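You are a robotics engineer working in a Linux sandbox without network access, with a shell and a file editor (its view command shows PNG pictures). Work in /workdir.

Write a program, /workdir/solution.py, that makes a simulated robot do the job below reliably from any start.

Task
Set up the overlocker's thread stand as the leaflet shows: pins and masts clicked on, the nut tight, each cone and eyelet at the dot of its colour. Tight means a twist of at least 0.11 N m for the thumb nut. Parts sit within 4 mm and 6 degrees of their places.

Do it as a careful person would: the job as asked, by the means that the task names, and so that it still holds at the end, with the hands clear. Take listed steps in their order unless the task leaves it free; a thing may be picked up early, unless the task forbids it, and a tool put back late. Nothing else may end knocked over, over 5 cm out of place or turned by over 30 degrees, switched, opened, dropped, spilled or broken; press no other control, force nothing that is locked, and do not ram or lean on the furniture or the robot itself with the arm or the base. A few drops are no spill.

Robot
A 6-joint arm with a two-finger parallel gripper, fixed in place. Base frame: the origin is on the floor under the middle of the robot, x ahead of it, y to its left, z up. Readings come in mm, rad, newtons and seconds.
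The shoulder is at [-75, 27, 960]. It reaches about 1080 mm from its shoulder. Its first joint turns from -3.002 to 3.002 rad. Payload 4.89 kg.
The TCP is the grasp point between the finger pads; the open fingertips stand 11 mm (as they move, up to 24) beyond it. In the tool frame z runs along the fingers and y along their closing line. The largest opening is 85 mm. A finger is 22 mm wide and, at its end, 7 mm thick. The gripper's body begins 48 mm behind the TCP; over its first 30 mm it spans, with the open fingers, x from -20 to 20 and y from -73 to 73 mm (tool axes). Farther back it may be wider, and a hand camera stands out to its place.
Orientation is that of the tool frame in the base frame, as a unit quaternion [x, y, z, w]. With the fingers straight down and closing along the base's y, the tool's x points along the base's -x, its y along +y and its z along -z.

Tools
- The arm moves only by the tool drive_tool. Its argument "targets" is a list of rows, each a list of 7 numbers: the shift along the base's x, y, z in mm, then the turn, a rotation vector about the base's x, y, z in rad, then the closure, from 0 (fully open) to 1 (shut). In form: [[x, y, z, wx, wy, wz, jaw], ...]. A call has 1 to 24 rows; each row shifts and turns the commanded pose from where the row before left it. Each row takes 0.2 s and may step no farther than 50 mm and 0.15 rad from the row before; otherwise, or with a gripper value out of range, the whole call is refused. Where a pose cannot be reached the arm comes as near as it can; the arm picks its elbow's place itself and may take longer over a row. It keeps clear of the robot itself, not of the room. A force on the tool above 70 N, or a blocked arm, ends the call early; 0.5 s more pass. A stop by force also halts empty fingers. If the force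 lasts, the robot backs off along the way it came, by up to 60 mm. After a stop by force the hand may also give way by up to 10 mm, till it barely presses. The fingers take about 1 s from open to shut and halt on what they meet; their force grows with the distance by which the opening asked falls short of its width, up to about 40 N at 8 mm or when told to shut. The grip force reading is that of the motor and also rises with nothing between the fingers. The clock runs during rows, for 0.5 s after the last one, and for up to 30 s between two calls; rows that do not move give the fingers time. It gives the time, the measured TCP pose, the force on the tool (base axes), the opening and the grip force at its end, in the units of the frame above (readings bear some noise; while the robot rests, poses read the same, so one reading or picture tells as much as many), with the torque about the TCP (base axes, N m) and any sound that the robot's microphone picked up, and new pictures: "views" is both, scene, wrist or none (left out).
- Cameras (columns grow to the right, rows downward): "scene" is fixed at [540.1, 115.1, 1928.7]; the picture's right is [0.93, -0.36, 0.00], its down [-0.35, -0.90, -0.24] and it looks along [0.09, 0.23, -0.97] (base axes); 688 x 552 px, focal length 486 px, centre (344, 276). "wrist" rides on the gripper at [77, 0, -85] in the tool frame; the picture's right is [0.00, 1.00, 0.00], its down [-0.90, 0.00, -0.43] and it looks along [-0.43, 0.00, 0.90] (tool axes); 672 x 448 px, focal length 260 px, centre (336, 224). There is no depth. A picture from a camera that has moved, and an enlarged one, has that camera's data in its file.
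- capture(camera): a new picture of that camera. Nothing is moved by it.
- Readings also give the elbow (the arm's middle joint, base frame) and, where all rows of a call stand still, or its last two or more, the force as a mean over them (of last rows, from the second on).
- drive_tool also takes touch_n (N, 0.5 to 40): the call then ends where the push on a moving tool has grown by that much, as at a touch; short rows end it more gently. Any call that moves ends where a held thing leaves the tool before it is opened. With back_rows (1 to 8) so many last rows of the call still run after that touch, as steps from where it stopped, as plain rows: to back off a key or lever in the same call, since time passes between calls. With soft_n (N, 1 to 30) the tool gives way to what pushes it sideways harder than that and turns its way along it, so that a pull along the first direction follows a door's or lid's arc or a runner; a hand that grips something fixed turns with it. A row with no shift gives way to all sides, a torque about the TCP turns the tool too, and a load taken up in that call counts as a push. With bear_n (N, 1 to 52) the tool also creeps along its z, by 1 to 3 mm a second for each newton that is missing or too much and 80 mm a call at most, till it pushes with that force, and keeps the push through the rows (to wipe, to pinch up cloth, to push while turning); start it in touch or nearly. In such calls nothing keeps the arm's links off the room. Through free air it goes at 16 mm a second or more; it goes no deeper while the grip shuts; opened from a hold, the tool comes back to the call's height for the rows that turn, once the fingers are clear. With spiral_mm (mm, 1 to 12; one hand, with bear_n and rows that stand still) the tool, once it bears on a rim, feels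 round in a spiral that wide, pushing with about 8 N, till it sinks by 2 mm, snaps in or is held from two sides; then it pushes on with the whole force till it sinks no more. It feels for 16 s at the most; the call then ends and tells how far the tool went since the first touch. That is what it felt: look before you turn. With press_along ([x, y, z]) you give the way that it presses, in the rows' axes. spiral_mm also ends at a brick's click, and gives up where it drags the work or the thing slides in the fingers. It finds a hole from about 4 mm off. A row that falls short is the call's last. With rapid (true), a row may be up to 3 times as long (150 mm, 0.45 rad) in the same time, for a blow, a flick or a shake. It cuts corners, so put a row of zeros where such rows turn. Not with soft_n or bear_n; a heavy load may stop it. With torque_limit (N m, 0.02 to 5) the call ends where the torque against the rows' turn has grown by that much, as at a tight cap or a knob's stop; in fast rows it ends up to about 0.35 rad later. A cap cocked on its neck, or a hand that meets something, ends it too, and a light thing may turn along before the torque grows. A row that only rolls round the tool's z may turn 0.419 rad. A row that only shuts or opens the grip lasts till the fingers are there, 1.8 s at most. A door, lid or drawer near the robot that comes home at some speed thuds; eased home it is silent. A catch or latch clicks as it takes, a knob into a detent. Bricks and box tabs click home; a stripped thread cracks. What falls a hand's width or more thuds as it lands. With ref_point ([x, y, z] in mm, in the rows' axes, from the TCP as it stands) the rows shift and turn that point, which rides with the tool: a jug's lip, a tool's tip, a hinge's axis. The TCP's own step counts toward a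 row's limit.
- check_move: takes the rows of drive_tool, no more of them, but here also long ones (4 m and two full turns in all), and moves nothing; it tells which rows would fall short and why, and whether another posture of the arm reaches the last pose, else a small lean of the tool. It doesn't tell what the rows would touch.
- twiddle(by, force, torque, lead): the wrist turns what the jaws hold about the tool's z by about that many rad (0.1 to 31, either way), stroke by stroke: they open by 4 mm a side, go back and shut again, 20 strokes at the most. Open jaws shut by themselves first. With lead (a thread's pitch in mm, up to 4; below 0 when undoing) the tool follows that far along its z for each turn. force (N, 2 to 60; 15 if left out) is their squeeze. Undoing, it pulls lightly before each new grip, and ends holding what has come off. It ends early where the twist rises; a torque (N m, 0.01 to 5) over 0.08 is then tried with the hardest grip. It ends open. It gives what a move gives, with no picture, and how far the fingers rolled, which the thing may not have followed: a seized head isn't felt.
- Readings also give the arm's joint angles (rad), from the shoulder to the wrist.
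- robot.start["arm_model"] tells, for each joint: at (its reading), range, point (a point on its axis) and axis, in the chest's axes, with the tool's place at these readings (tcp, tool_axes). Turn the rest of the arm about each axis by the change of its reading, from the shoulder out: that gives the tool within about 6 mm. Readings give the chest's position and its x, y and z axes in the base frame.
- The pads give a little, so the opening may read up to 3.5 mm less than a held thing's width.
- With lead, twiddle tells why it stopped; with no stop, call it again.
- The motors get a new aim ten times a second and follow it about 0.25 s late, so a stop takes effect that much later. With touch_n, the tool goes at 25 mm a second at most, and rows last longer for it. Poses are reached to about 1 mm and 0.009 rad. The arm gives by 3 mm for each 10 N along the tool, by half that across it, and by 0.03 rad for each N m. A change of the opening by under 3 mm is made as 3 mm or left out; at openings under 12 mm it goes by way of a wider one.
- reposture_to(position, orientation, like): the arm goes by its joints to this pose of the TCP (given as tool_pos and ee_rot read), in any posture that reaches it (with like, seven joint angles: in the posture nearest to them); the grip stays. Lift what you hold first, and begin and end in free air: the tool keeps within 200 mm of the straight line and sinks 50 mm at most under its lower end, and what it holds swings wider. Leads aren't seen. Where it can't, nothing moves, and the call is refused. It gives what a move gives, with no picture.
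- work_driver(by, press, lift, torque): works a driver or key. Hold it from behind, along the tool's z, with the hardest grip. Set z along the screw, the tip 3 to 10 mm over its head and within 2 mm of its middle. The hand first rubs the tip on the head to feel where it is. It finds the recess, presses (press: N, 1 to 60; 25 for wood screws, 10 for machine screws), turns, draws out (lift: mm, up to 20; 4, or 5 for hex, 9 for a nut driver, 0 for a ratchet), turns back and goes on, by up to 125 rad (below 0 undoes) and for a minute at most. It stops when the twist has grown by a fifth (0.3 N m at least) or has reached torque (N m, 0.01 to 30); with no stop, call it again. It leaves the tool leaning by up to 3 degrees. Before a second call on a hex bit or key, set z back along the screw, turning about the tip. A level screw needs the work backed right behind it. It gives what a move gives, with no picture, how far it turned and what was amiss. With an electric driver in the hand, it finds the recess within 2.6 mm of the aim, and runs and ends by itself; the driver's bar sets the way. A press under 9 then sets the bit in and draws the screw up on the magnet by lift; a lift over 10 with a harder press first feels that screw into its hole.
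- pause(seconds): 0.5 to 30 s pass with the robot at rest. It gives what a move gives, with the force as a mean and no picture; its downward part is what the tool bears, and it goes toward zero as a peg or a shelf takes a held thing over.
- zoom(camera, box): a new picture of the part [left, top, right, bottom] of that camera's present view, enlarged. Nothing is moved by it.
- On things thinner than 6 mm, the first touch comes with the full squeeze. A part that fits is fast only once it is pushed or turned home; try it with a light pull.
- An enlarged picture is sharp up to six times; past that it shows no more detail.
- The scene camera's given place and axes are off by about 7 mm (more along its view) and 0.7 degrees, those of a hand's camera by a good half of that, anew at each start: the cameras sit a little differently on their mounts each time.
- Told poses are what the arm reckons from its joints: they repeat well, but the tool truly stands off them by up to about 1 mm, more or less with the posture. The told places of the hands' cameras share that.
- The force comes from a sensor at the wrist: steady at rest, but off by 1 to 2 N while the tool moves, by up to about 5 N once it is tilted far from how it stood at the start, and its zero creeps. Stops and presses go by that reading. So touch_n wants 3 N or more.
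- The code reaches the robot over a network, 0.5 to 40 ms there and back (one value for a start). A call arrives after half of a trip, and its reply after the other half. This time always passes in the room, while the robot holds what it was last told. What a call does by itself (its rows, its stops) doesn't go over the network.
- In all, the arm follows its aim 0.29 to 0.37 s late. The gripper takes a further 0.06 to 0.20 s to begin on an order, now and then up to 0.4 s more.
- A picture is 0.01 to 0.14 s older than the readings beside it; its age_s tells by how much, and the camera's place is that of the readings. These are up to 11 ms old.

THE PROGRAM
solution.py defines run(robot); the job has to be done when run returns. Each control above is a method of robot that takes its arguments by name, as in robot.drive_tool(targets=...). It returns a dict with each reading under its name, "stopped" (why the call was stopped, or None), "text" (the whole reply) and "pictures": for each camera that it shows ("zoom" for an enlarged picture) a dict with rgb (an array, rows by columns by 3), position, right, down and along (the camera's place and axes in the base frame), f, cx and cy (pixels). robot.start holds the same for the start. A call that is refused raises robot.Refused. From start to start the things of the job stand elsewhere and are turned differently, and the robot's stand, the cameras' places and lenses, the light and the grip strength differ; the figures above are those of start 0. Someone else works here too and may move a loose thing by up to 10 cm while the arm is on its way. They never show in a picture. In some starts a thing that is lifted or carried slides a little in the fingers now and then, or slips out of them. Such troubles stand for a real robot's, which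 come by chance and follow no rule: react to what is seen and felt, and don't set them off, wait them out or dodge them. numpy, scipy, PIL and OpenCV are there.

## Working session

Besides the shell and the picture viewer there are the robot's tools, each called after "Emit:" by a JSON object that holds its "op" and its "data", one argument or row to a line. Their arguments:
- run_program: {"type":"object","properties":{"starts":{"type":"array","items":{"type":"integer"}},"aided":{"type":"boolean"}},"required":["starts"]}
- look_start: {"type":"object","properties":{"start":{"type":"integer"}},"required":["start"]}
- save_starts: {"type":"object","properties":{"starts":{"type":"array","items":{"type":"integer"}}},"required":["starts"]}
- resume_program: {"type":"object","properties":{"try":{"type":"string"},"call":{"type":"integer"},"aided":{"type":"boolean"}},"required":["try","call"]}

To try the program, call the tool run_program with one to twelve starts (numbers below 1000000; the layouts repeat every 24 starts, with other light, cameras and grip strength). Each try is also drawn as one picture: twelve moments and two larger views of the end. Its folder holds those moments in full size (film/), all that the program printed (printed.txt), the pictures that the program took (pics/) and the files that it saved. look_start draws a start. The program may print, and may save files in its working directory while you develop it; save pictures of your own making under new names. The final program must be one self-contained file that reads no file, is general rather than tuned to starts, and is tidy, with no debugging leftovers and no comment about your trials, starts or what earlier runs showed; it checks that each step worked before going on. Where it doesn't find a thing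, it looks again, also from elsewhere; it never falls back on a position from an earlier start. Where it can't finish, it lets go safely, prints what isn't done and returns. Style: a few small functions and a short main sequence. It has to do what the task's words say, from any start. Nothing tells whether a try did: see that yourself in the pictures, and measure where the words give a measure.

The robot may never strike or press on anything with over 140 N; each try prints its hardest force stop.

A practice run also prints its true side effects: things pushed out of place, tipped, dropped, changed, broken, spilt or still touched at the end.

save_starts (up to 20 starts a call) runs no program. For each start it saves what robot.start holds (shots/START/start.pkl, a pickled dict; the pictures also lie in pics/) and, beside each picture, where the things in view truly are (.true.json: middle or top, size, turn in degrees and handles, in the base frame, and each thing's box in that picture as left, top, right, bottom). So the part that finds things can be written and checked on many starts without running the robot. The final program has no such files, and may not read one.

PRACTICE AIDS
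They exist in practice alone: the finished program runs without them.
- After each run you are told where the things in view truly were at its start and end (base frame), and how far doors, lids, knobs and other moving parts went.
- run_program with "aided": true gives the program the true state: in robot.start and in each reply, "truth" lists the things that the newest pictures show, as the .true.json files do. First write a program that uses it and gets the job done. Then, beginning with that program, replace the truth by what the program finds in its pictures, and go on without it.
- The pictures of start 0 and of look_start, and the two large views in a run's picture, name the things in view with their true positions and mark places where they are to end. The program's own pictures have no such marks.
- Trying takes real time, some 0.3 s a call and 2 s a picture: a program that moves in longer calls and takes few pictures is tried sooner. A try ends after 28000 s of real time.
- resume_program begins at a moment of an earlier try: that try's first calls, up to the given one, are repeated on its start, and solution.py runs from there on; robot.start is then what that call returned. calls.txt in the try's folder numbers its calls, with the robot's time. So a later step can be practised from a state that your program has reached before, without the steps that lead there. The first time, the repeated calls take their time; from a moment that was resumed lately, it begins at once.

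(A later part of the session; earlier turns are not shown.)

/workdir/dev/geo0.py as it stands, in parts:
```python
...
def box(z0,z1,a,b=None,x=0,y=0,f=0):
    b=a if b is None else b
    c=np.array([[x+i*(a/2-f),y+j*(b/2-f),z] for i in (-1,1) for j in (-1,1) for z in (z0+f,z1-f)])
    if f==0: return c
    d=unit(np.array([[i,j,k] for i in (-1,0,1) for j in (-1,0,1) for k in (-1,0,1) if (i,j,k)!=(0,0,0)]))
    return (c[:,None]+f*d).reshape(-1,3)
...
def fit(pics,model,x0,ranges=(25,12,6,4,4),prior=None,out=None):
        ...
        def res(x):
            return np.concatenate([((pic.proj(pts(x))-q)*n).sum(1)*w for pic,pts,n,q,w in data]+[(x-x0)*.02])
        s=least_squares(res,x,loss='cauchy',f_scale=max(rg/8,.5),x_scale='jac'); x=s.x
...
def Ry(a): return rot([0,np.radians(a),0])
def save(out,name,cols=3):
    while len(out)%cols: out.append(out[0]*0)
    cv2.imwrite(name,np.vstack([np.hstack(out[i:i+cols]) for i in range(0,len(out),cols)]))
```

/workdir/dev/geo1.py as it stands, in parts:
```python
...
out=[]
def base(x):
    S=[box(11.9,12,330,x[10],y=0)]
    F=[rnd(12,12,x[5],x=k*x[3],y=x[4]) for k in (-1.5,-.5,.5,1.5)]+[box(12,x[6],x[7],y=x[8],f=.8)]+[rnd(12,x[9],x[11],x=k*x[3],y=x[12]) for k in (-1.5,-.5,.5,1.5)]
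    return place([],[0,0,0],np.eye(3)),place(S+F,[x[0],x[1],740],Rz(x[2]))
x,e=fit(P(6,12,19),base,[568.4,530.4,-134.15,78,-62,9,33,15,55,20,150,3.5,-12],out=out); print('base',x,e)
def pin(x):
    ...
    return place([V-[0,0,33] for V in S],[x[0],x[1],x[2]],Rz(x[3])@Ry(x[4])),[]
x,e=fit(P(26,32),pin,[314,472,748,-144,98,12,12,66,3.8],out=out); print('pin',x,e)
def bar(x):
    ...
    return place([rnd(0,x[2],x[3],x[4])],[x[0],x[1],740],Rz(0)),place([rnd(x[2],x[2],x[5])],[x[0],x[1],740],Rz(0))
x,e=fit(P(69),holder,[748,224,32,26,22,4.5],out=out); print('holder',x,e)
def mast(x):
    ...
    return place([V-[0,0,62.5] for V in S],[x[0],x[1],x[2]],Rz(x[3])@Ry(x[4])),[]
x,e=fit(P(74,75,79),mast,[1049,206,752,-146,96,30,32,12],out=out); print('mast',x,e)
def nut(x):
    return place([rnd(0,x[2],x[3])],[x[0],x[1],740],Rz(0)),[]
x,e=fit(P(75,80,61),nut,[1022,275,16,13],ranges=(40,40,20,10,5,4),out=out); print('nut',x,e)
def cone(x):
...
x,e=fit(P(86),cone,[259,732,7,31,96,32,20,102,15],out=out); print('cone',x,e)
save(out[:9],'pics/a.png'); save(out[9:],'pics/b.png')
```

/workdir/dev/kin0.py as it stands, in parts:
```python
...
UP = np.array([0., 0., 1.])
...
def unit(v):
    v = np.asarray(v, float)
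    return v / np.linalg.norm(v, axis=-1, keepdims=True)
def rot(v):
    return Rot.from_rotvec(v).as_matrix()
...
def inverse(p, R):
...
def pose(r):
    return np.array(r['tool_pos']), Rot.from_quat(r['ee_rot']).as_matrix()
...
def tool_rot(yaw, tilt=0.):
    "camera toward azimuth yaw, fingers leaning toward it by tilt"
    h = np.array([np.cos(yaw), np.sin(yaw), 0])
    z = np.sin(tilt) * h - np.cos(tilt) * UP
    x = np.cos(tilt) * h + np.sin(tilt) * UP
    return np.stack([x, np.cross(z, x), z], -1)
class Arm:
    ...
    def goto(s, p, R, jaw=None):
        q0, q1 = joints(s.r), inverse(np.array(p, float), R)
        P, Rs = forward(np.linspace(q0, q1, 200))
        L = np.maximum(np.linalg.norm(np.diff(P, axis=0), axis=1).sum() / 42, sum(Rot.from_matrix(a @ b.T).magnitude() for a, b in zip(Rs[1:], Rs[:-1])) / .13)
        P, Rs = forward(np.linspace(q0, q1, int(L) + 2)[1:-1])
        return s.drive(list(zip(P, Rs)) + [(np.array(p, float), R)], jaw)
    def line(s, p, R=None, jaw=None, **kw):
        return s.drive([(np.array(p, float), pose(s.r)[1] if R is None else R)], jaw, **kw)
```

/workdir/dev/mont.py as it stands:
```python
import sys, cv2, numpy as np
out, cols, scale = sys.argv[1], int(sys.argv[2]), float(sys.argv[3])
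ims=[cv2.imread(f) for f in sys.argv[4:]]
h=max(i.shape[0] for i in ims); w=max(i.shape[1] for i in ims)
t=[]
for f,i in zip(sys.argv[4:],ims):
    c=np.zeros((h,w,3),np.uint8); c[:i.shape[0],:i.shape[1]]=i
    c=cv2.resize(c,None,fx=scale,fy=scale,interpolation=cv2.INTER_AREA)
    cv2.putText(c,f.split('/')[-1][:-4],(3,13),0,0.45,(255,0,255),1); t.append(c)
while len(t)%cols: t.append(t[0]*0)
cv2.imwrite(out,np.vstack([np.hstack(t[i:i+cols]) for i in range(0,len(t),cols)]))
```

View /workdir/pics/a.png

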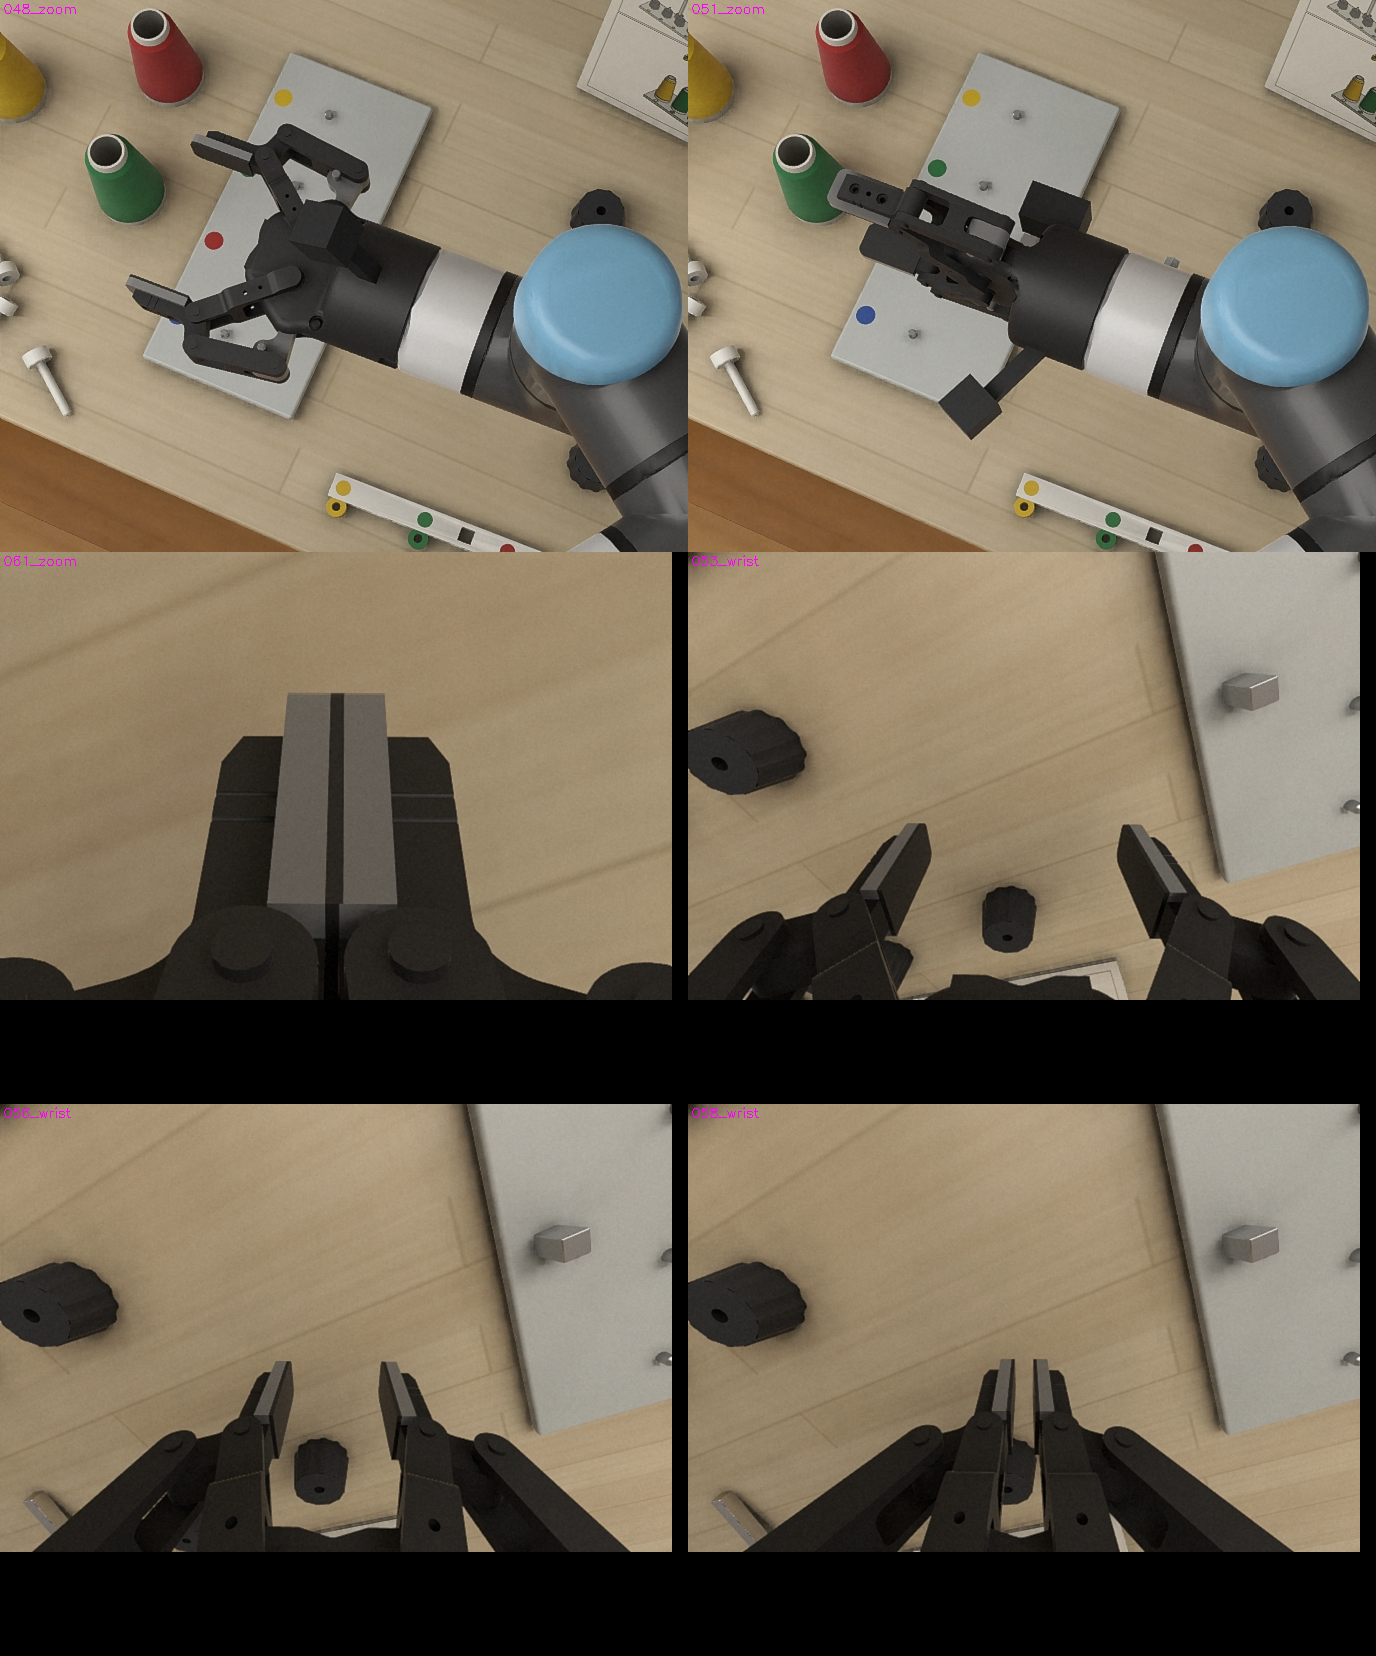

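View /workdir/pics/b.png

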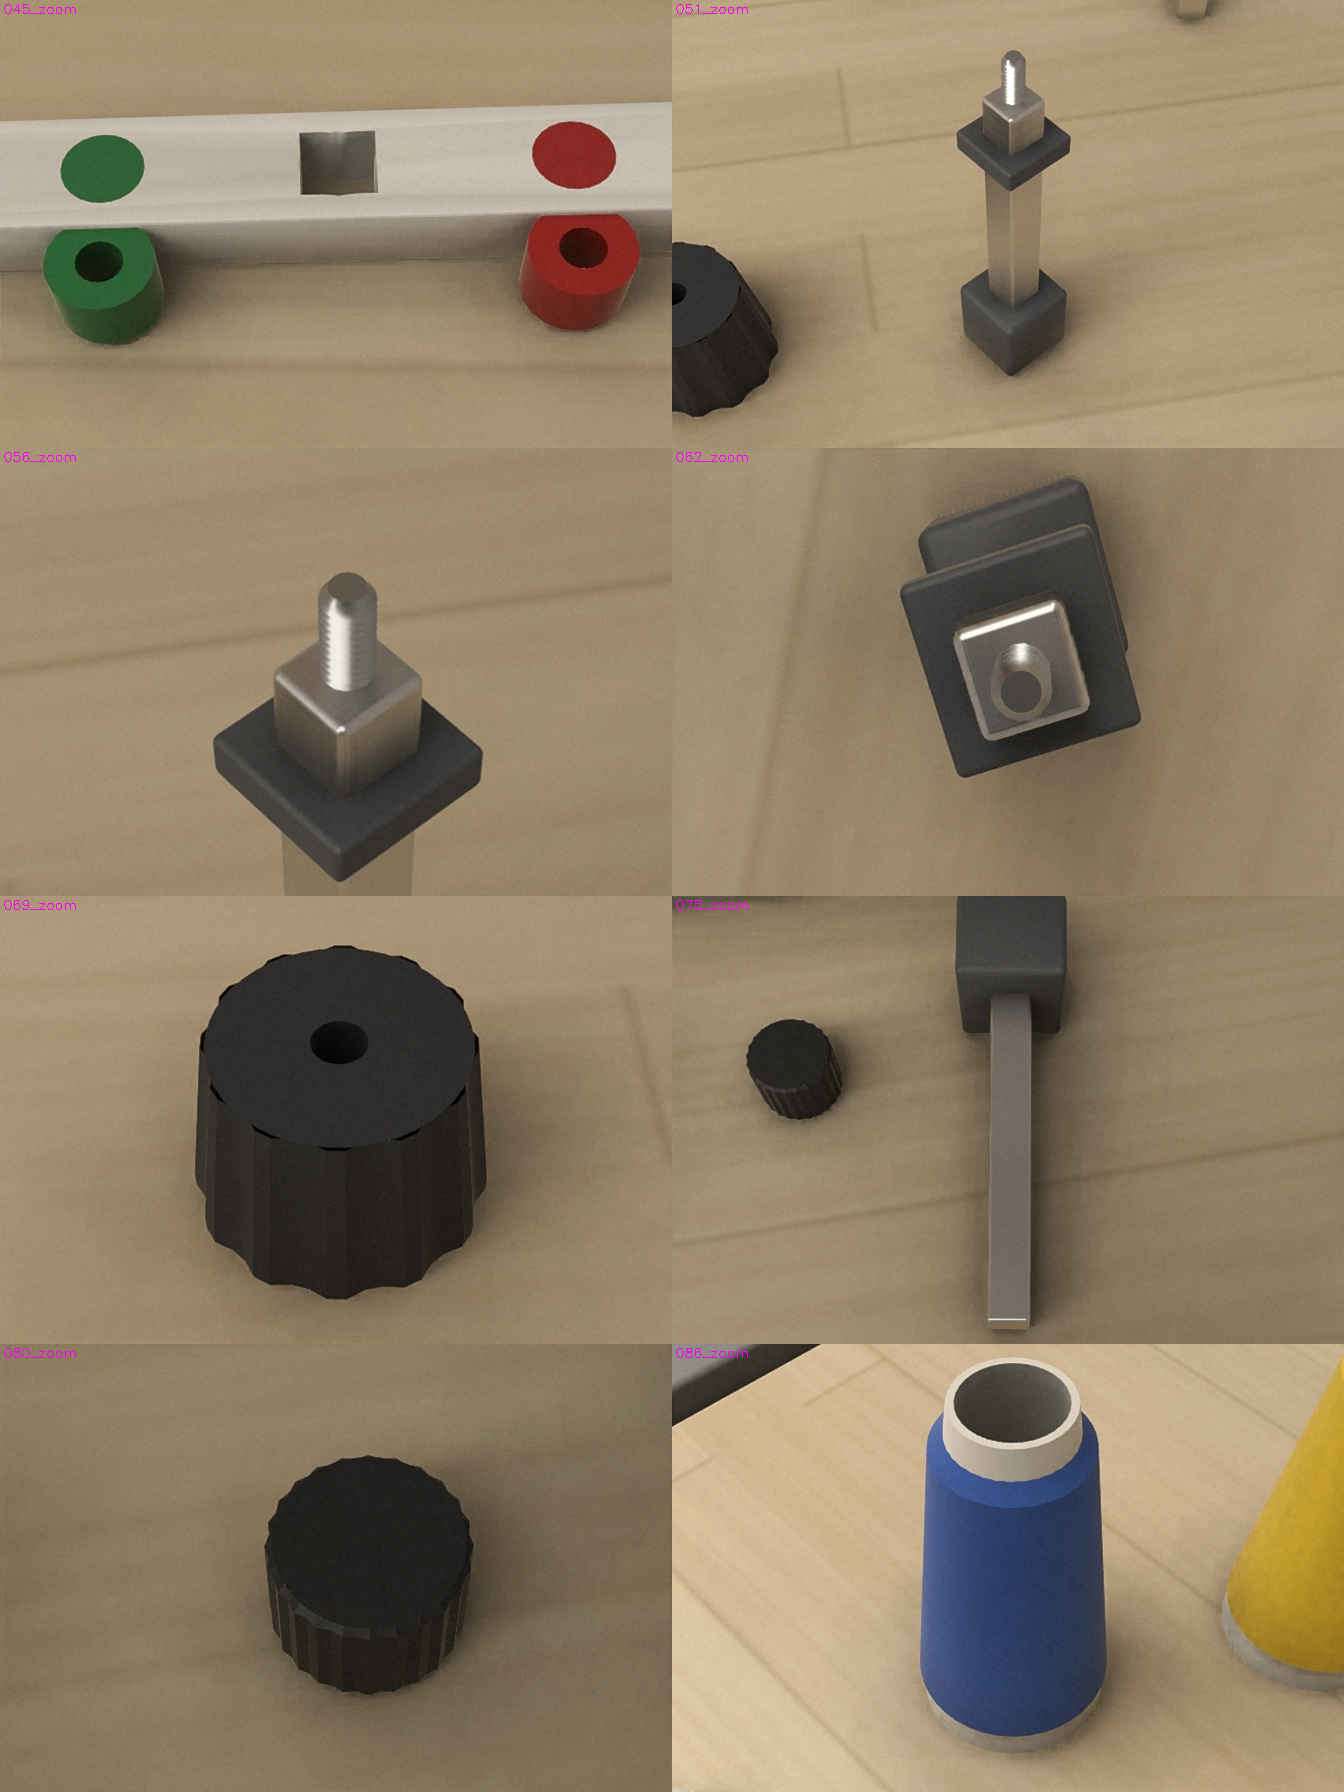

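```bash
cd /workdir; sed -i 's/(x-x0)\*.02/(x-x0)*.3/' dev/geo0.py; python3 - <<'EOF'
import re
s=open('/workdir/dev/geo0.py').read()
s=s.replace("cv2.imwrite(name,np.vstack([np.hstack(out[i:i+cols]) for i in range(0,len(out),cols)]))","cv2.imwrite(name,cv2.resize(np.vstack([np.hstack(out[i:i+cols]) for i in range(0,len(out),cols)]),None,fx=sc,fy=sc,interpolation=cv2.INTER_AREA))").replace("def save(out,name,cols=3)","def save(out,name,cols=3,sc=.7)")
open('/workdir/dev/geo0.py','w').write(s)
EOF
python3 dev/geo1.py; cat runs/003_start0/pics/02[56]*.json
```

```text
base [ 567.55  531.21 -134.2    77.92  -60.93    8.55   33.06   14.58   55.25   20.3   148.41    1.15  -15.76] 0.39255536129432034
pin [ 311.6   470.11  748.16 -141.33  103.47    8.52   12.82   61.96    4.04] 0.4758378921151961
bar [614.79 206.39 -42.51  21.17   6.82  77.89  12.48   8.72 -17.1   11.34] 0.54908365230871
ext [815.4  139.45 -13.82  25.88  25.5   82.81  11.94  89.26  21.76 100.27  11.21 112.     2.65] 0.5475354042691388
holder [749.85 225.79  30.32  26.38  21.75   4.54] 0.5793542929318516
mast [1049.38  207.22  755.1  -145.44   89.61   24.09   31.88   11.46] 0.4838835666200184
nut [1027.29  272.89   13.85   12.82] 0.6036610212762386
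cone [258.85 732.15   7.26  30.95  96.1   32.34  21.44 102.    13.61] 0.10534387401591737
{"position": [289.2, 475.7, 915.9], "right": [0.137, 0.9905, -0.0038], "down": [0.8944, -0.122, 0.4303], "along": [0.4257, -0.0624, -0.9027], "f": 259.7, "cx": 336.0, "cy": 224.0, "age_s": 0.048}{"position": [289.2, 475.6, 915.9], "right": [0.137, 0.9905, -0.0037], "down": [0.8944, -0.1221, 0.4304], "along": [0.4258, -0.0623, -0.9026], "f": 948.6, "cx": 336.0, "cy": 516.2, "age_s": 0.034}
```

View /workdir/pics/a.png

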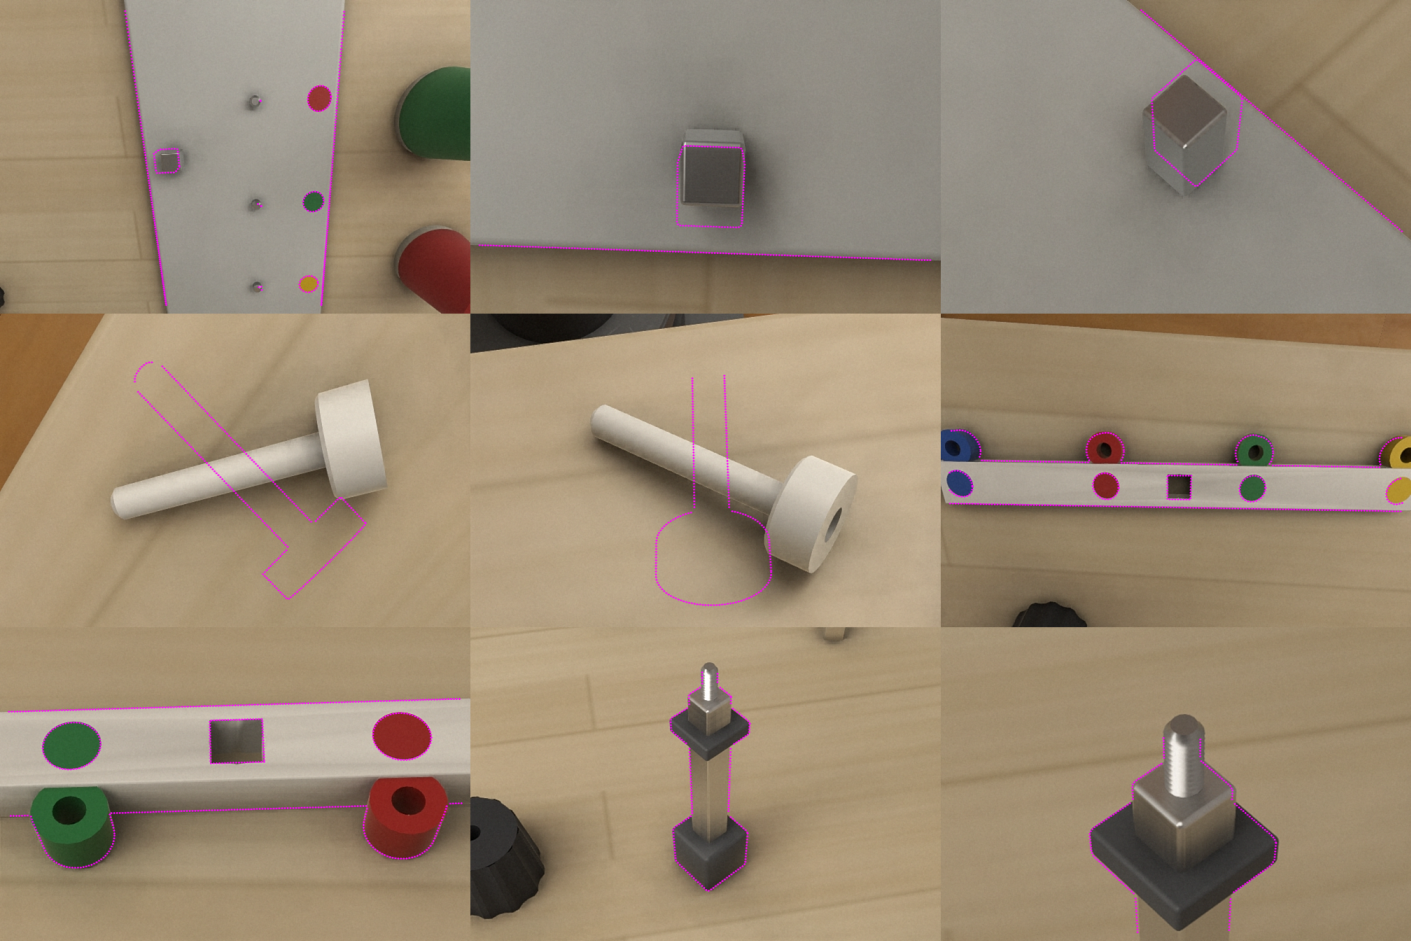

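```bash
cd /workdir; python3 - <<'EOF'
s=open('/workdir/dev/geo1.py').read()
s=s.replace("[568.4,530.4,-134.15,78,-62,9,33,15,55,20,150,3.5,-12]","[568.4,530.4,-134.15,78,-62,9,33,15,51,20,150,3.5,-14],ranges=(12,8,6,4,4,3)")
s=s.replace("S=[box(11.9,12,330,x[10],y=0)]","S=[box(0,12,330,x[10],y=0,f=1)]")
s=s.replace("[314,472,748,-144,98,12,12,66,3.8]","[314,472,748,-86,98,12,12,66,3.8],ranges=(40,25,12,6,4,4)")
s=s.replace("[1049,206,752,-146,96,30,32,12]","[1049,206,752,-146,96,30,32,12],ranges=(12,8,6,4,4)")
s=s.replace("[748,224,32,26,22,4.5]","[748,224,32,26,22,4.5],ranges=(12,8,6,4,4)")
s=s.replace("[1022,275,16,13],ranges=(40,40,20,10,5,4)","[1024,272,16,13],ranges=(40,40,20,10,5,4)")
s=s.replace("save(out[:9],'pics/a.png'); save(out[9:],'pics/b.png')","save([out[i] for i in (0,1,2,3,4,9,10,12,13,15,17)],'pics/a.png',4,.62)")
open('/workdir/dev/geo1.py','w').write(s)
EOF
python3 dev/geo1.py
```

```text
base [ 567.73  531.37 -134.18   77.87  -60.94    8.54   31.61   14.11   51.1    16.51  148.91    4.05  -13.03] 0.48358357156350085
pin [314.24 472.02 748.52 -81.99  98.38  11.92  11.95  65.68   4.03] 0.017815622707195625
bar [614.79 206.39 -42.51  21.17   6.82  77.89  12.48   8.72 -17.1   11.34] 0.54908365230871
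ext [815.4  139.45 -13.82  25.88  25.5   82.81  11.94  89.26  21.76 100.27  11.21 112.     2.65] 0.5475354042691388
holder [749.51 225.49  30.77  26.37  21.67   4.52] 0.5945371047583483
mast [1051.14  208.48  751.3  -145.48   95.25   27.5    31.69   11.84] 0.0648588284622057
nut [1027.27  272.89   13.88   12.81] 0.5650745360023207
cone [258.85 732.15   7.26  30.95  96.1   32.34  21.44 102.    13.61] 0.10534387401591737
```

View /workdir/pics/a.png

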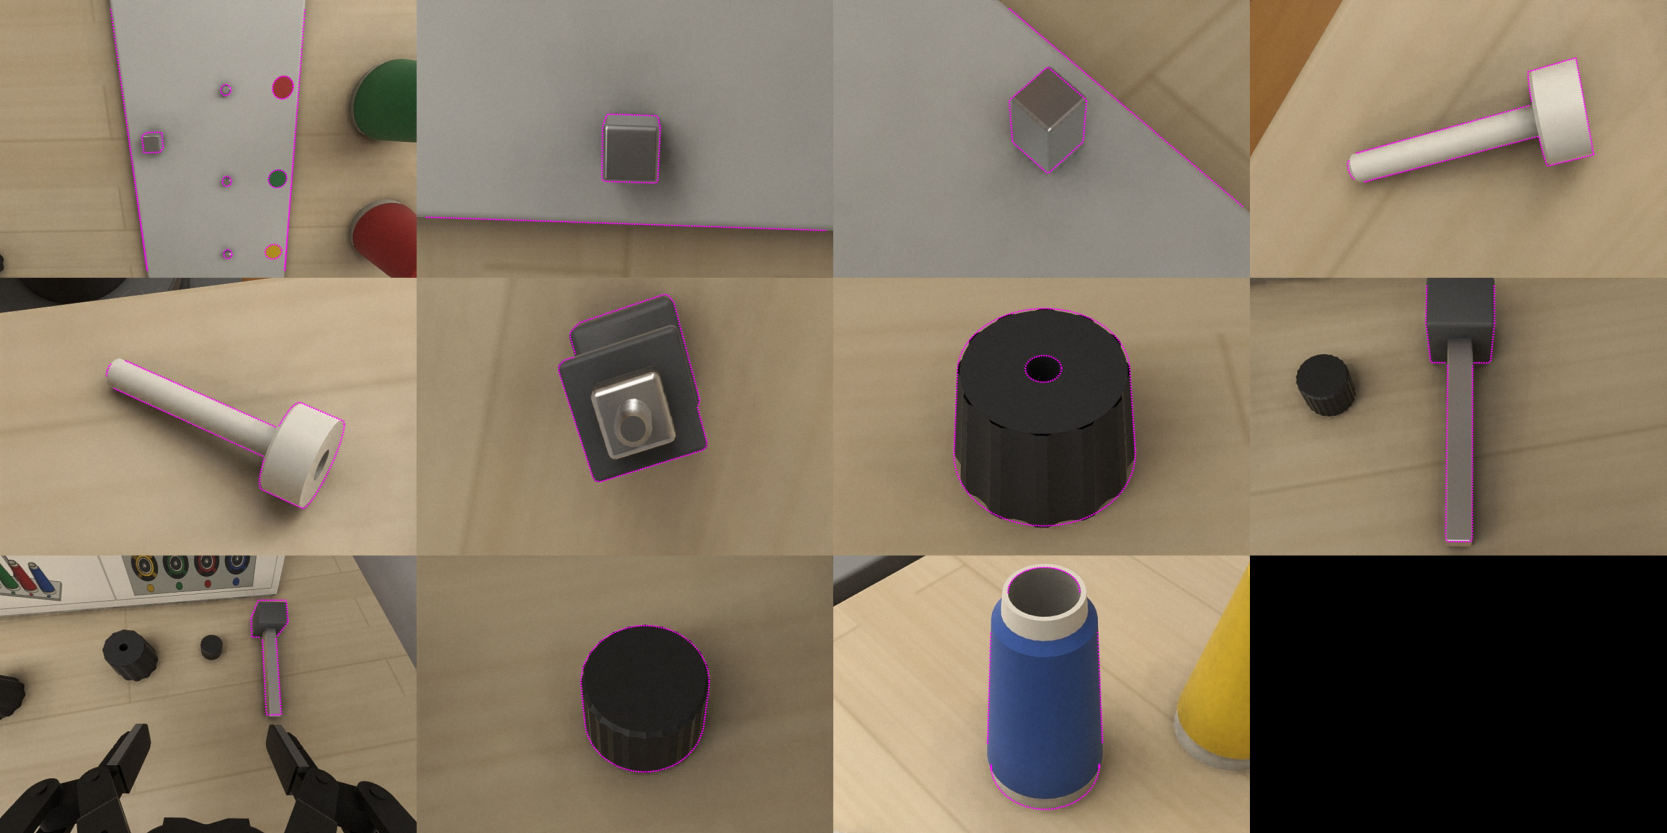

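```bash
cd /workdir; cat > dev/e3.py <<'EOF'
def campose(c):
    R = np.array([c['right'], c['down'], c['along']]).T @ np.array([[0, 1, 0], [-.903, 0, -.4297], [-.4297, 0, .903]])
    return np.array(c['position']) - R @ [77, 0, -85], R
def show(tag, r):
    print(tag, r['clock'], r['tool_pos'], r['ft_force'], r['ft_torque'], r['gripper_width'], r['gripper_force'], r['stopped'], {k: v for k, v in r.items() if k not in KEYS})
def zoomat(robot, P, half=60):
    c = robot.start['pictures']['scene']; v = np.array(P) - c['position']; u = c['cx'] + c['f'] * v @ c['right'] / (v @ c['along']); w = c['cy'] + c['f'] * v @ c['down'] / (v @ c['along'])
    return robot.zoom(camera='scene', box=[int(u - 1.25 * half), int(w - half), int(u + 1.25 * half), int(w + half)])
def run(robot):
    global KEYS
    KEYS = set(robot.start) | {"joints allow a turn about the tool's z of"}
    arm = Arm(robot)
    p = np.array([500, 330, 1150.]); d = unit(p - robot.start['pictures']['scene']['position'])
    z = unit(np.cross(d, [1, 0.8, 0])); z = z if z[1] > 0 else -z
    for y in (d,):
        R = np.stack([np.cross(y, z), y, z], -1)
        arm.goto(p, R); zoomat(robot, p - 130 * z, 110)
    x = -d; R = np.stack([x, np.cross(z, x), z], -1); arm.goto(p, R); zoomat(robot, p - 130 * z, 110)
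    pin = np.array([314.24, 472.02, 748.5]); a = rot([0, 0, np.radians(-82)]) @ rot([0, np.radians(98.4), 0]) @ UP
    al = np.radians(55); R = tool_rot(np.radians(98), al)
    corner = pin + a * 0; corner[2] = 741.5
    g = corner - R @ [-11, 0, 24]
    print('q', inverse(g, R))
    arm.goto(g + [0, 0, 150], R, jaw=.6)
    for k in range(4):
        r = arm.line(g + [0, 0, 40], R, views='wrist'); cp, cR = campose(r['pictures']['wrist'])
        print('err', pose(r)[0] - g - [0, 0, 40], cp - g - [0, 0, 40], Rot.from_matrix(pose(r)[1] @ R.T).as_rotvec() * 1000, Rot.from_matrix(cR @ R.T).as_rotvec() * 1000)
    for k in range(2):
        r = arm.r = robot.drive_tool(targets=[[0, 0, 0, 0, 0, 0, .6]], views='wrist'); cp, cR = campose(r['pictures']['wrist'])
        print('zero', pose(r)[0] - g - [0, 0, 40], cp - g - [0, 0, 40], Rot.from_matrix(pose(r)[1] @ R.T).as_rotvec() * 1000, Rot.from_matrix(cR @ R.T).as_rotvec() * 1000)
    show('down', arm.line(g, R, touch_n=6))
    gp, gR = pose(arm.r)
    show('shut', arm.line(gp, gR, jaw=1))
    show('lift', arm.line(g + [0, 0, 100], R)); robot.zoom(camera='wrist', box=[216, 160, 456, 320])
    foot = gR.T @ (pin - 33 * a - gp); axis = gR.T @ a
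    beta = np.arccos(-axis[2]); print('foot', foot, 'axis', axis, np.degrees(beta))
    R2 = tool_rot(np.radians(-120), -beta); print(R2 @ axis)
    spot = np.array([480, 330, 740.]); p2 = spot - R2 @ foot
    arm.goto(p2 + [0, 0, 120], R2); arm.line(p2 + [0, 0, 6], R2)
    show('set', arm.line(p2 - [0, 0, 6], R2, touch_n=3)); print(p2)
    r = robot.zoom(camera='wrist', box=[216, 160, 456, 320]); zoomat(robot, spot)
    show('open', arm.line(*pose(arm.r), jaw=.6))
    arm.line(pose(arm.r)[0] - 40 * R2[:, 2] + [0, 0, 60])
    R3 = tool_rot(np.radians(-120), 0)
    arm.goto(spot + [0, 0, 130], R3); r = robot.zoom(camera='wrist', box=[216, 100, 456, 260]); print([t for t in r['truth'] if 'pin' in t['name']])
    arm.line(spot + [0, 0, 44], R3); arm.line(spot + [0, 0, 44], R3); show('shut', arm.line(*pose(arm.r), jaw=1))
    arm.line(spot + [0, 0, 90], R3); robot.zoom(camera='wrist', box=[252, 190, 420, 302])
    stud = np.array([567.7, 531.3, 751.5]) + rot([0, 0, np.radians(-134.18)]) @ [117, -13, 0]
    arm.goto(stud + [0, 0, 44 + 30], R3); arm.line(stud + [0, 0, 44 + 13], R3); r = arm.line(stud + [0, 0, 44 + 13], R3, views='wrist'); print(stud)
    for k in range(22):
        r = arm.r = robot.drive_tool(targets=[[0, 0, -1, 0, 0, 0, 1], [0, 0, 0, 0, 0, 0, 1], [0, 0, 0, 0, 0, 0, 1]]); show(f'step {k}', r)
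        if r['ft_force'][2] > 35: break
    print(r['text'])
    show('open', arm.line(*pose(arm.r), jaw=.6)); arm.line(stud + [0, 0, 120], R3); r = robot.zoom(camera='wrist', box=[216, 100, 456, 260]); print([t for t in r['truth'] if 'pin' in t['name']])
EOF
cat dev/kin0.py dev/e3.py > solution.py
```

```text
(no output)
```

Emit:
{"op": "run_program", "data": {
  "starts": [0],
  "aided": true
}}

```text
start 0: the program ran to its end; ended at 75 s after 56 calls; force stops 0; side effects: none; picture: runs/005_start0/film.png
truly, at the start (base frame, mm): thread stand base middle [568.0, 531.0, 756.0], turned -134.0 degrees; cone holder middle [748.0, 224.0, 756.0], turned 35.0 degrees; thread cone middle [366.0, 761.0, 795.0], turned 20.0 degrees; cone holder middle [963.0, 339.0, 756.0], turned 159.0 degrees; thread cone middle [440.0, 621.0, 795.0], turned 67.0 degrees; cone holder middle [760.0, 49.0, 756.0], turned 125.0 degrees; thread cone middle [512.0, 722.0, 795.0], turned -62.0 degrees; cone holder middle [840.0, 436.0, 756.0], turned -170.0 degrees; thread cone middle [259.0, 732.0, 795.0], turned 147.0 degrees; thread guide bar middle [610.0, 200.0, 746.0], turned -42.0 degrees; long mast middle [1049.0, 206.0, 752.0], turned -146.0 degrees; mast extension middle [815.0, 139.0, 796.0], turned -14.0 degrees; spool pin middle [185.0, 657.0, 748.0], turned -75.0 degrees; spool pin middle [303.0, 612.0, 748.0], turned 159.0 degrees; spool pin middle [275.0, 541.0, 749.0], turned -144.0 degrees; spool pin middle [314.0, 472.0, 748.0], turned -144.0 degrees
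truly, at the end (base frame, mm): thread stand base middle [568.0, 531.0, 756.0], turned -134.0 degrees; cone holder middle [748.0, 224.0, 756.0], turned 35.0 degrees; thread cone middle [366.0, 761.0, 795.0], turned 20.0 degrees; cone holder middle [963.0, 339.0, 756.0], turned 159.0 degrees; thread cone middle [440.0, 621.0, 795.0], turned 67.0 degrees; cone holder middle [760.0, 49.0, 756.0], turned 125.0 degrees; thread cone middle [512.0, 722.0, 795.0], turned -62.0 degrees; cone holder middle [840.0, 436.0, 756.0], turned -170.0 degrees; thread cone middle [259.0, 732.0, 795.0], turned 147.0 degrees; thread guide bar middle [610.0, 200.0, 746.0], turned -42.0 degrees; long mast middle [1049.0, 206.0, 752.0], turned -146.0 degrees; mast extension middle [815.0, 139.0, 796.0], turned -14.0 degrees; spool pin middle [185.0, 657.0, 748.0], turned -75.0 degrees; spool pin middle [303.0, 612.0, 748.0], turned 159.0 degrees; spool pin middle [273.0, 543.0, 748.0], turned 157.0 degrees; spool pin middle [504.0, 498.0, 761.0], turned -16.0 degrees
 [476.8, 457.1, 804.2] [-3.0, -1.5, 16.8] [-0.2, 0.09, 0.01] 7.8 39.3 None {'mean force': [-3.0, -1.47, 16.83]}
step 11 60.1 [477.1, 457.3, 804.0] [-3.1, -1.1, 18.6] [-0.2, 0.05, 0.01] 7.8 39.5 None {'mean force': [-3.13, -1.25, 18.8]}
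step 12 61.4 [477.1, 457.2, 804.0] [-2.9, 0.2, 20.9] [-0.19, 0.09, 0.01] 7.8 39.7 None {'mean force': [-2.91, 0.07, 20.79]}
step 13 62.6 [477.2, 457.3, 804.0] [-3.1, 0.4, 23.0] [-0.17, 0.07, 0.01] 7.8 39.8 None {'mean force': [-3.11, 0.29, 22.83]}
step 14 63.9 [477.4, 457.6, 803.8] [-3.1, 0.6, 25.0] [-0.18, 0.12, 0.01] 7.8 39.8 None {'mean force': [-3.34, 0.35, 25.09]}
step 15 65.2 [477.5, 458.2, 803.9] [-3.3, 0.3, 27.5] [-0.16, 0.12, 0.0] 7.8 40.0 None {'mean force': [-3.62, 0.28, 27.24]}
step 16 66.5 [477.6, 458.3, 803.8] [-3.2, 1.8, 29.6] [-0.09, 0.15, 0.0] 7.8 39.9 None {'mean force': [-3.49, 1.71, 29.44]}
step 17 67.8 [477.8, 458.5, 803.8] [-3.6, 1.8, 31.4] [-0.09, 0.13, 0.0] 7.8 40.0 None {'mean force': [-3.72, 1.92, 31.51]}
step 18 69.1 [477.9, 458.8, 803.8] [-2.0, 2.0, 33.6] [-0.18, 0.03, 0.02] 7.8 39.6 None {'mean force': [-2.23, 1.58, 33.22]}
step 19 70.4 [478.0, 459.0, 803.7] [-1.5, 2.4, 32.8] [-0.14, 0.01, 0.0] 7.8 40.0 None {'mean force': [-1.49, 2.31, 33.06]}
step 20 71.7 [478.3, 459.2, 803.4] [-0.9, 3.3, 35.2] [-0.11, 0.02, 0.0] 7.8 40.0 None {'mean force': [-1.0, 3.22, 35.12]}
clock: 71.7
tool_pos: [478.3, 459.2, 803.4]
ee_rot: [-0.5, 0.866, 0.001, 0.002]
ft_force: [-0.9, 3.3, 35.2]
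mean force: [-1.0, 3.22, 35.12]
ft_torque: [-0.11, 0.02, 0.0]
gripper_width: 7.8
gripper_force: 40.0
joint angles: [0.614, 0.562, 0.0, 1.787, 2.354, 1.569, -0.433]
elbow: [241.0, 136.1, 1319.1]
joints allow a turn about the tool's z of: [3.491, -2.618]
chest position: [-0.5, -0.3, 960.0]
chest axes: [[1.0, 0.0, 0.0006], [0.0, 1.0, 0.0005], [-0.0006, -0.0005, 1.0]]
open 74.0 [478.2, 459.1, 803.4] [-0.4, 0.2, 0.2] [-0.08, -0.07, 0.02] 34.4 0.0 None {'mean force': [-0.19, 0.2, 0.3]}
[{'name': 'spool pin', 'centre': [185.0, 657.0, 748.0], 'size': [24.0, 24.0, 66.0], 'yaw': -75.0, 'tilt': 98, 'foot_top_z': [729.0, 768.0]}, {'name': 'spool pin', 'centre': [303.0, 612.0, 748.0], 'size': [24.0, 24.0, 66.0], 'yaw': 159.0, 'tilt': 98, 'foot_top_z': [729.0, 768.0]}, {'name': 'spool pin', 'centre': [273.0, 543.0, 748.0], 'size': [24.0, 24.0, 66.0], 'yaw': 157.0, 'tilt': 98, 'foot_top_z': [729.0, 768.0]}, {'name': 'spool pin', 'centre': [504.0, 498.0, 761.0], 'size': [24.0, 24.0, 66.0], 'yaw': -16.0, 'tilt': 99, 'foot_top_z': [740.0, 782.0]}]
```

```bash
cd /workdir; cut -c1-260 runs/005_start0/printed.txt | head -48; python3 dev/mont.py pics/a.png 3 .8 runs/005_start0/pics/*zoom.png; ls runs/005_start0/pics/*zoom.png
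```

```text
q [0.39 0.79 2.44 3.57 0.65 1.99]
err [1.2  0.2  0.02] [1.68 0.53 0.01] [ 4.62  2.53 -2.75] [ 4.51  2.63 -0.62]
err [-0.1  -0.5   0.42] [ 0.05 -0.09  0.21] [-4.06 -0.75  5.28] [-3.47 -0.32  5.88]
err [-0.1  -0.6   0.52] [ 0.05 -0.08  0.23] [-2.12 -1.22  3.42] [-2.45 -0.19  5.47]
err [-0.5   0.9  -0.68] [-0.38  1.21 -0.98] [ 6.86 -3.   -4.28] [ 5.24 -3.38 -3.51]
zero [-0.4   0.9  -0.68] [-0.29  1.14 -0.97] [ 6.86 -3.   -4.28] [ 5.46 -3.25 -3.58]
zero [-0.4   0.9  -0.68] [-0.29  1.13 -0.97] [ 6.86 -3.   -4.28] [ 5.41 -3.25 -3.58]
down 21.9 [315.7, 458.9, 764.2] [-1.9, 0.3, -0.5] [0.03, -0.15, -0.25] 33.7 0.1 None {}
shut 23.6 [315.8, 458.9, 764.2] [-1.5, 0.3, -0.4] [0.0, -0.11, -0.19] 7.8 39.7 None {'mean force': [-1.65, 0.24, -0.5]}
lift 24.9 [315.7, 459.0, 864.4] [-1.6, 0.0, -1.8] [0.16, -0.11, -0.22] 7.8 39.4 None {}
foot [17.56  0.23 43.72] axis [-0.69  0.   -0.72] 43.63102596165373
[-0.  0.  1.]
STOP stopped in row 1: the force on the tool changed by as much as was asked; the commanded pose now lies on the row's line, as far along as the tool got
set 32.5 [471.7, 315.7, 783.4] [-1.1, -0.1, 0.1] [0.11, -0.21, -0.09] 7.8 39.8 stopped in row 1: the force on the tool changed by as much as was asked; the commanded pose now lies on the row's line, as far along as the tool got {'stopped in row 1': "the force 
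[471.47 314.76 783.76]
open 33.9 [471.6, 315.8, 783.4] [-0.8, -0.2, -1.0] [0.09, -0.17, -0.08] 34.4 0.1 None {'mean force': [-1.12, -0.13, -0.74]}
[{'name': 'spool pin', 'centre': [185.0, 657.0, 748.0], 'size': [24.0, 24.0, 66.0], 'yaw': -75.0, 'tilt': 98, 'foot_top_z': [729.0, 768.0]}, {'name': 'spool pin', 'centre': [303.0, 612.0, 748.0], 'size': [24.0, 24.0, 66.0], 'yaw': 159.0, 'tilt': 98, 'foot_top_
shut 40.4 [480.0, 330.1, 784.2] [0.1, 0.2, 0.3] [-0.04, -0.03, 0.01] 7.8 40.1 None {'mean force': [0.14, 0.12, 0.41]}
[476.84 456.45 751.5 ]
step 0 45.9 [476.6, 456.9, 806.7] [0.0, -0.1, 0.0] [-0.01, -0.03, -0.02] 7.8 39.7 None {'mean force': [-0.12, 0.09, 0.12]}
step 1 47.2 [476.6, 456.8, 805.6] [-0.1, 0.1, 0.1] [-0.03, -0.01, 0.0] 7.8 39.9 None {'mean force': [-0.16, 0.15, 0.15]}
step 2 48.5 [476.6, 456.8, 804.7] [-0.4, 0.1, 0.3] [-0.04, -0.06, 0.02] 7.8 39.2 None {'mean force': [-0.21, 0.27, 0.22]}
step 3 49.7 [476.6, 456.9, 804.3] [-0.3, 0.4, 1.9] [-0.09, -0.07, 0.02] 7.8 39.8 None {'mean force': [-0.25, 0.27, 1.37]}
step 4 51.0 [476.6, 456.9, 804.3] [-0.4, 0.3, 3.2] [-0.1, -0.05, 0.01] 7.8 40.0 None {'mean force': [-0.3, 0.21, 2.79]}
step 5 52.3 [476.7, 456.9, 804.3] [-0.6, 0.0, 5.2] [-0.12, 0.01, 0.02] 7.8 40.1 None {'mean force': [-0.84, -0.07, 5.17]}
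step 6 53.6 [476.7, 456.9, 804.3] [-1.1, -0.4, 7.6] [-0.13, 0.02, 0.01] 7.8 40.0 None {'mean force': [-1.27, -0.42, 7.54]}
step 7 54.9 [476.7, 456.9, 804.3] [-1.6, -0.7, 9.9] [-0.16, 0.04, 0.01] 7.8 39.7 None {'mean force': [-1.7, -0.7, 9.88]}
step 8 56.2 [476.7, 457.0, 804.3] [-2.3, -0.9, 12.3] [-0.19, 0.03, 0.0] 7.8 39.5 None {'mean force': [-2.14, -0.99, 12.26]}
step 9 57.5 [476.7, 457.0, 804.3] [-2.5, -1.2, 14.6] [-0.21, 0.08, 0.02] 7.8 39.7 None {'mean force': [-2.59, -1.28, 14.58]}
step 10 58.8 [476.8, 457.1, 804.2] [-3.0, -1.5, 16.8] [-0.2, 0.09, 0.01] 7.8 39.3 None {'mean force': [-3.0, -1.47, 16.83]}
step 11 60.1 [477.1, 457.3, 804.0] [-3.1, -1.1, 18.6] [-0.2, 0.05, 0.01] 7.8 39.5 None {'mean force': [-3.13, -1.25, 18.8]}
step 12 61.4 [477.1, 457.2, 804.0] [-2.9, 0.2, 20.9] [-0.19, 0.09, 0.01] 7.8 39.7 None {'mean force': [-2.91, 0.07, 20.79]}
step 13 62.6 [477.2, 457.3, 804.0] [-3.1, 0.4, 23.0] [-0.17, 0.07, 0.01] 7.8 39.8 None {'mean force': [-3.11, 0.29, 22.83]}
step 14 63.9 [477.4, 457.6, 803.8] [-3.1, 0.6, 25.0] [-0.18, 0.12, 0.01] 7.8 39.8 None {'mean force': [-3.34, 0.35, 25.09]}
step 15 65.2 [477.5, 458.2, 803.9] [-3.3, 0.3, 27.5] [-0.16, 0.12, 0.0] 7.8 40.0 None {'mean force': [-3.62, 0.28, 27.24]}
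step 16 66.5 [477.6, 458.3, 803.8] [-3.2, 1.8, 29.6] [-0.09, 0.15, 0.0] 7.8 39.9 None {'mean force': [-3.49, 1.71, 29.44]}
step 17 67.8 [477.8, 458.5, 803.8] [-3.6, 1.8, 31.4] [-0.09, 0.13, 0.0] 7.8 40.0 None {'mean force': [-3.72, 1.92, 31.51]}
step 18 69.1 [477.9, 458.8, 803.8] [-2.0, 2.0, 33.6] [-0.18, 0.03, 0.02] 7.8 39.6 None {'mean force': [-2.23, 1.58, 33.22]}
step 19 70.4 [478.0, 459.0, 803.7] [-1.5, 2.4, 32.8] [-0.14, 0.01, 0.0] 7.8 40.0 None {'mean force': [-1.49, 2.31, 33.06]}
step 20 71.7 [478.3, 459.2, 803.4] [-0.9, 3.3, 35.2] [-0.11, 0.02, 0.0] 7.8 40.0 None {'mean force': [-1.0, 3.22, 35.12]}
clock: 71.7
tool_pos: [478.3, 459.2, 803.4]
ee_rot: [-0.5, 0.866, 0.001, 0.002]
ft_force: [-0.9, 3.3, 35.2]
mean force: [-1.0, 3.22, 35.12]
ft_torque: [-0.11, 0.02, 0.0]
gripper_width: 7.8
gripper_force: 40.0
runs/005_start0/pics/003_zoom.png
runs/005_start0/pics/005_zoom.png
runs/005_start0/pics/019_zoom.png
runs/005_start0/pics/024_zoom.png
runs/005_start0/pics/025_zoom.png
runs/005_start0/pics/030_zoom.png
runs/005_start0/pics/035_zoom.png
runs/005_start0/pics/069_zoom.png
```

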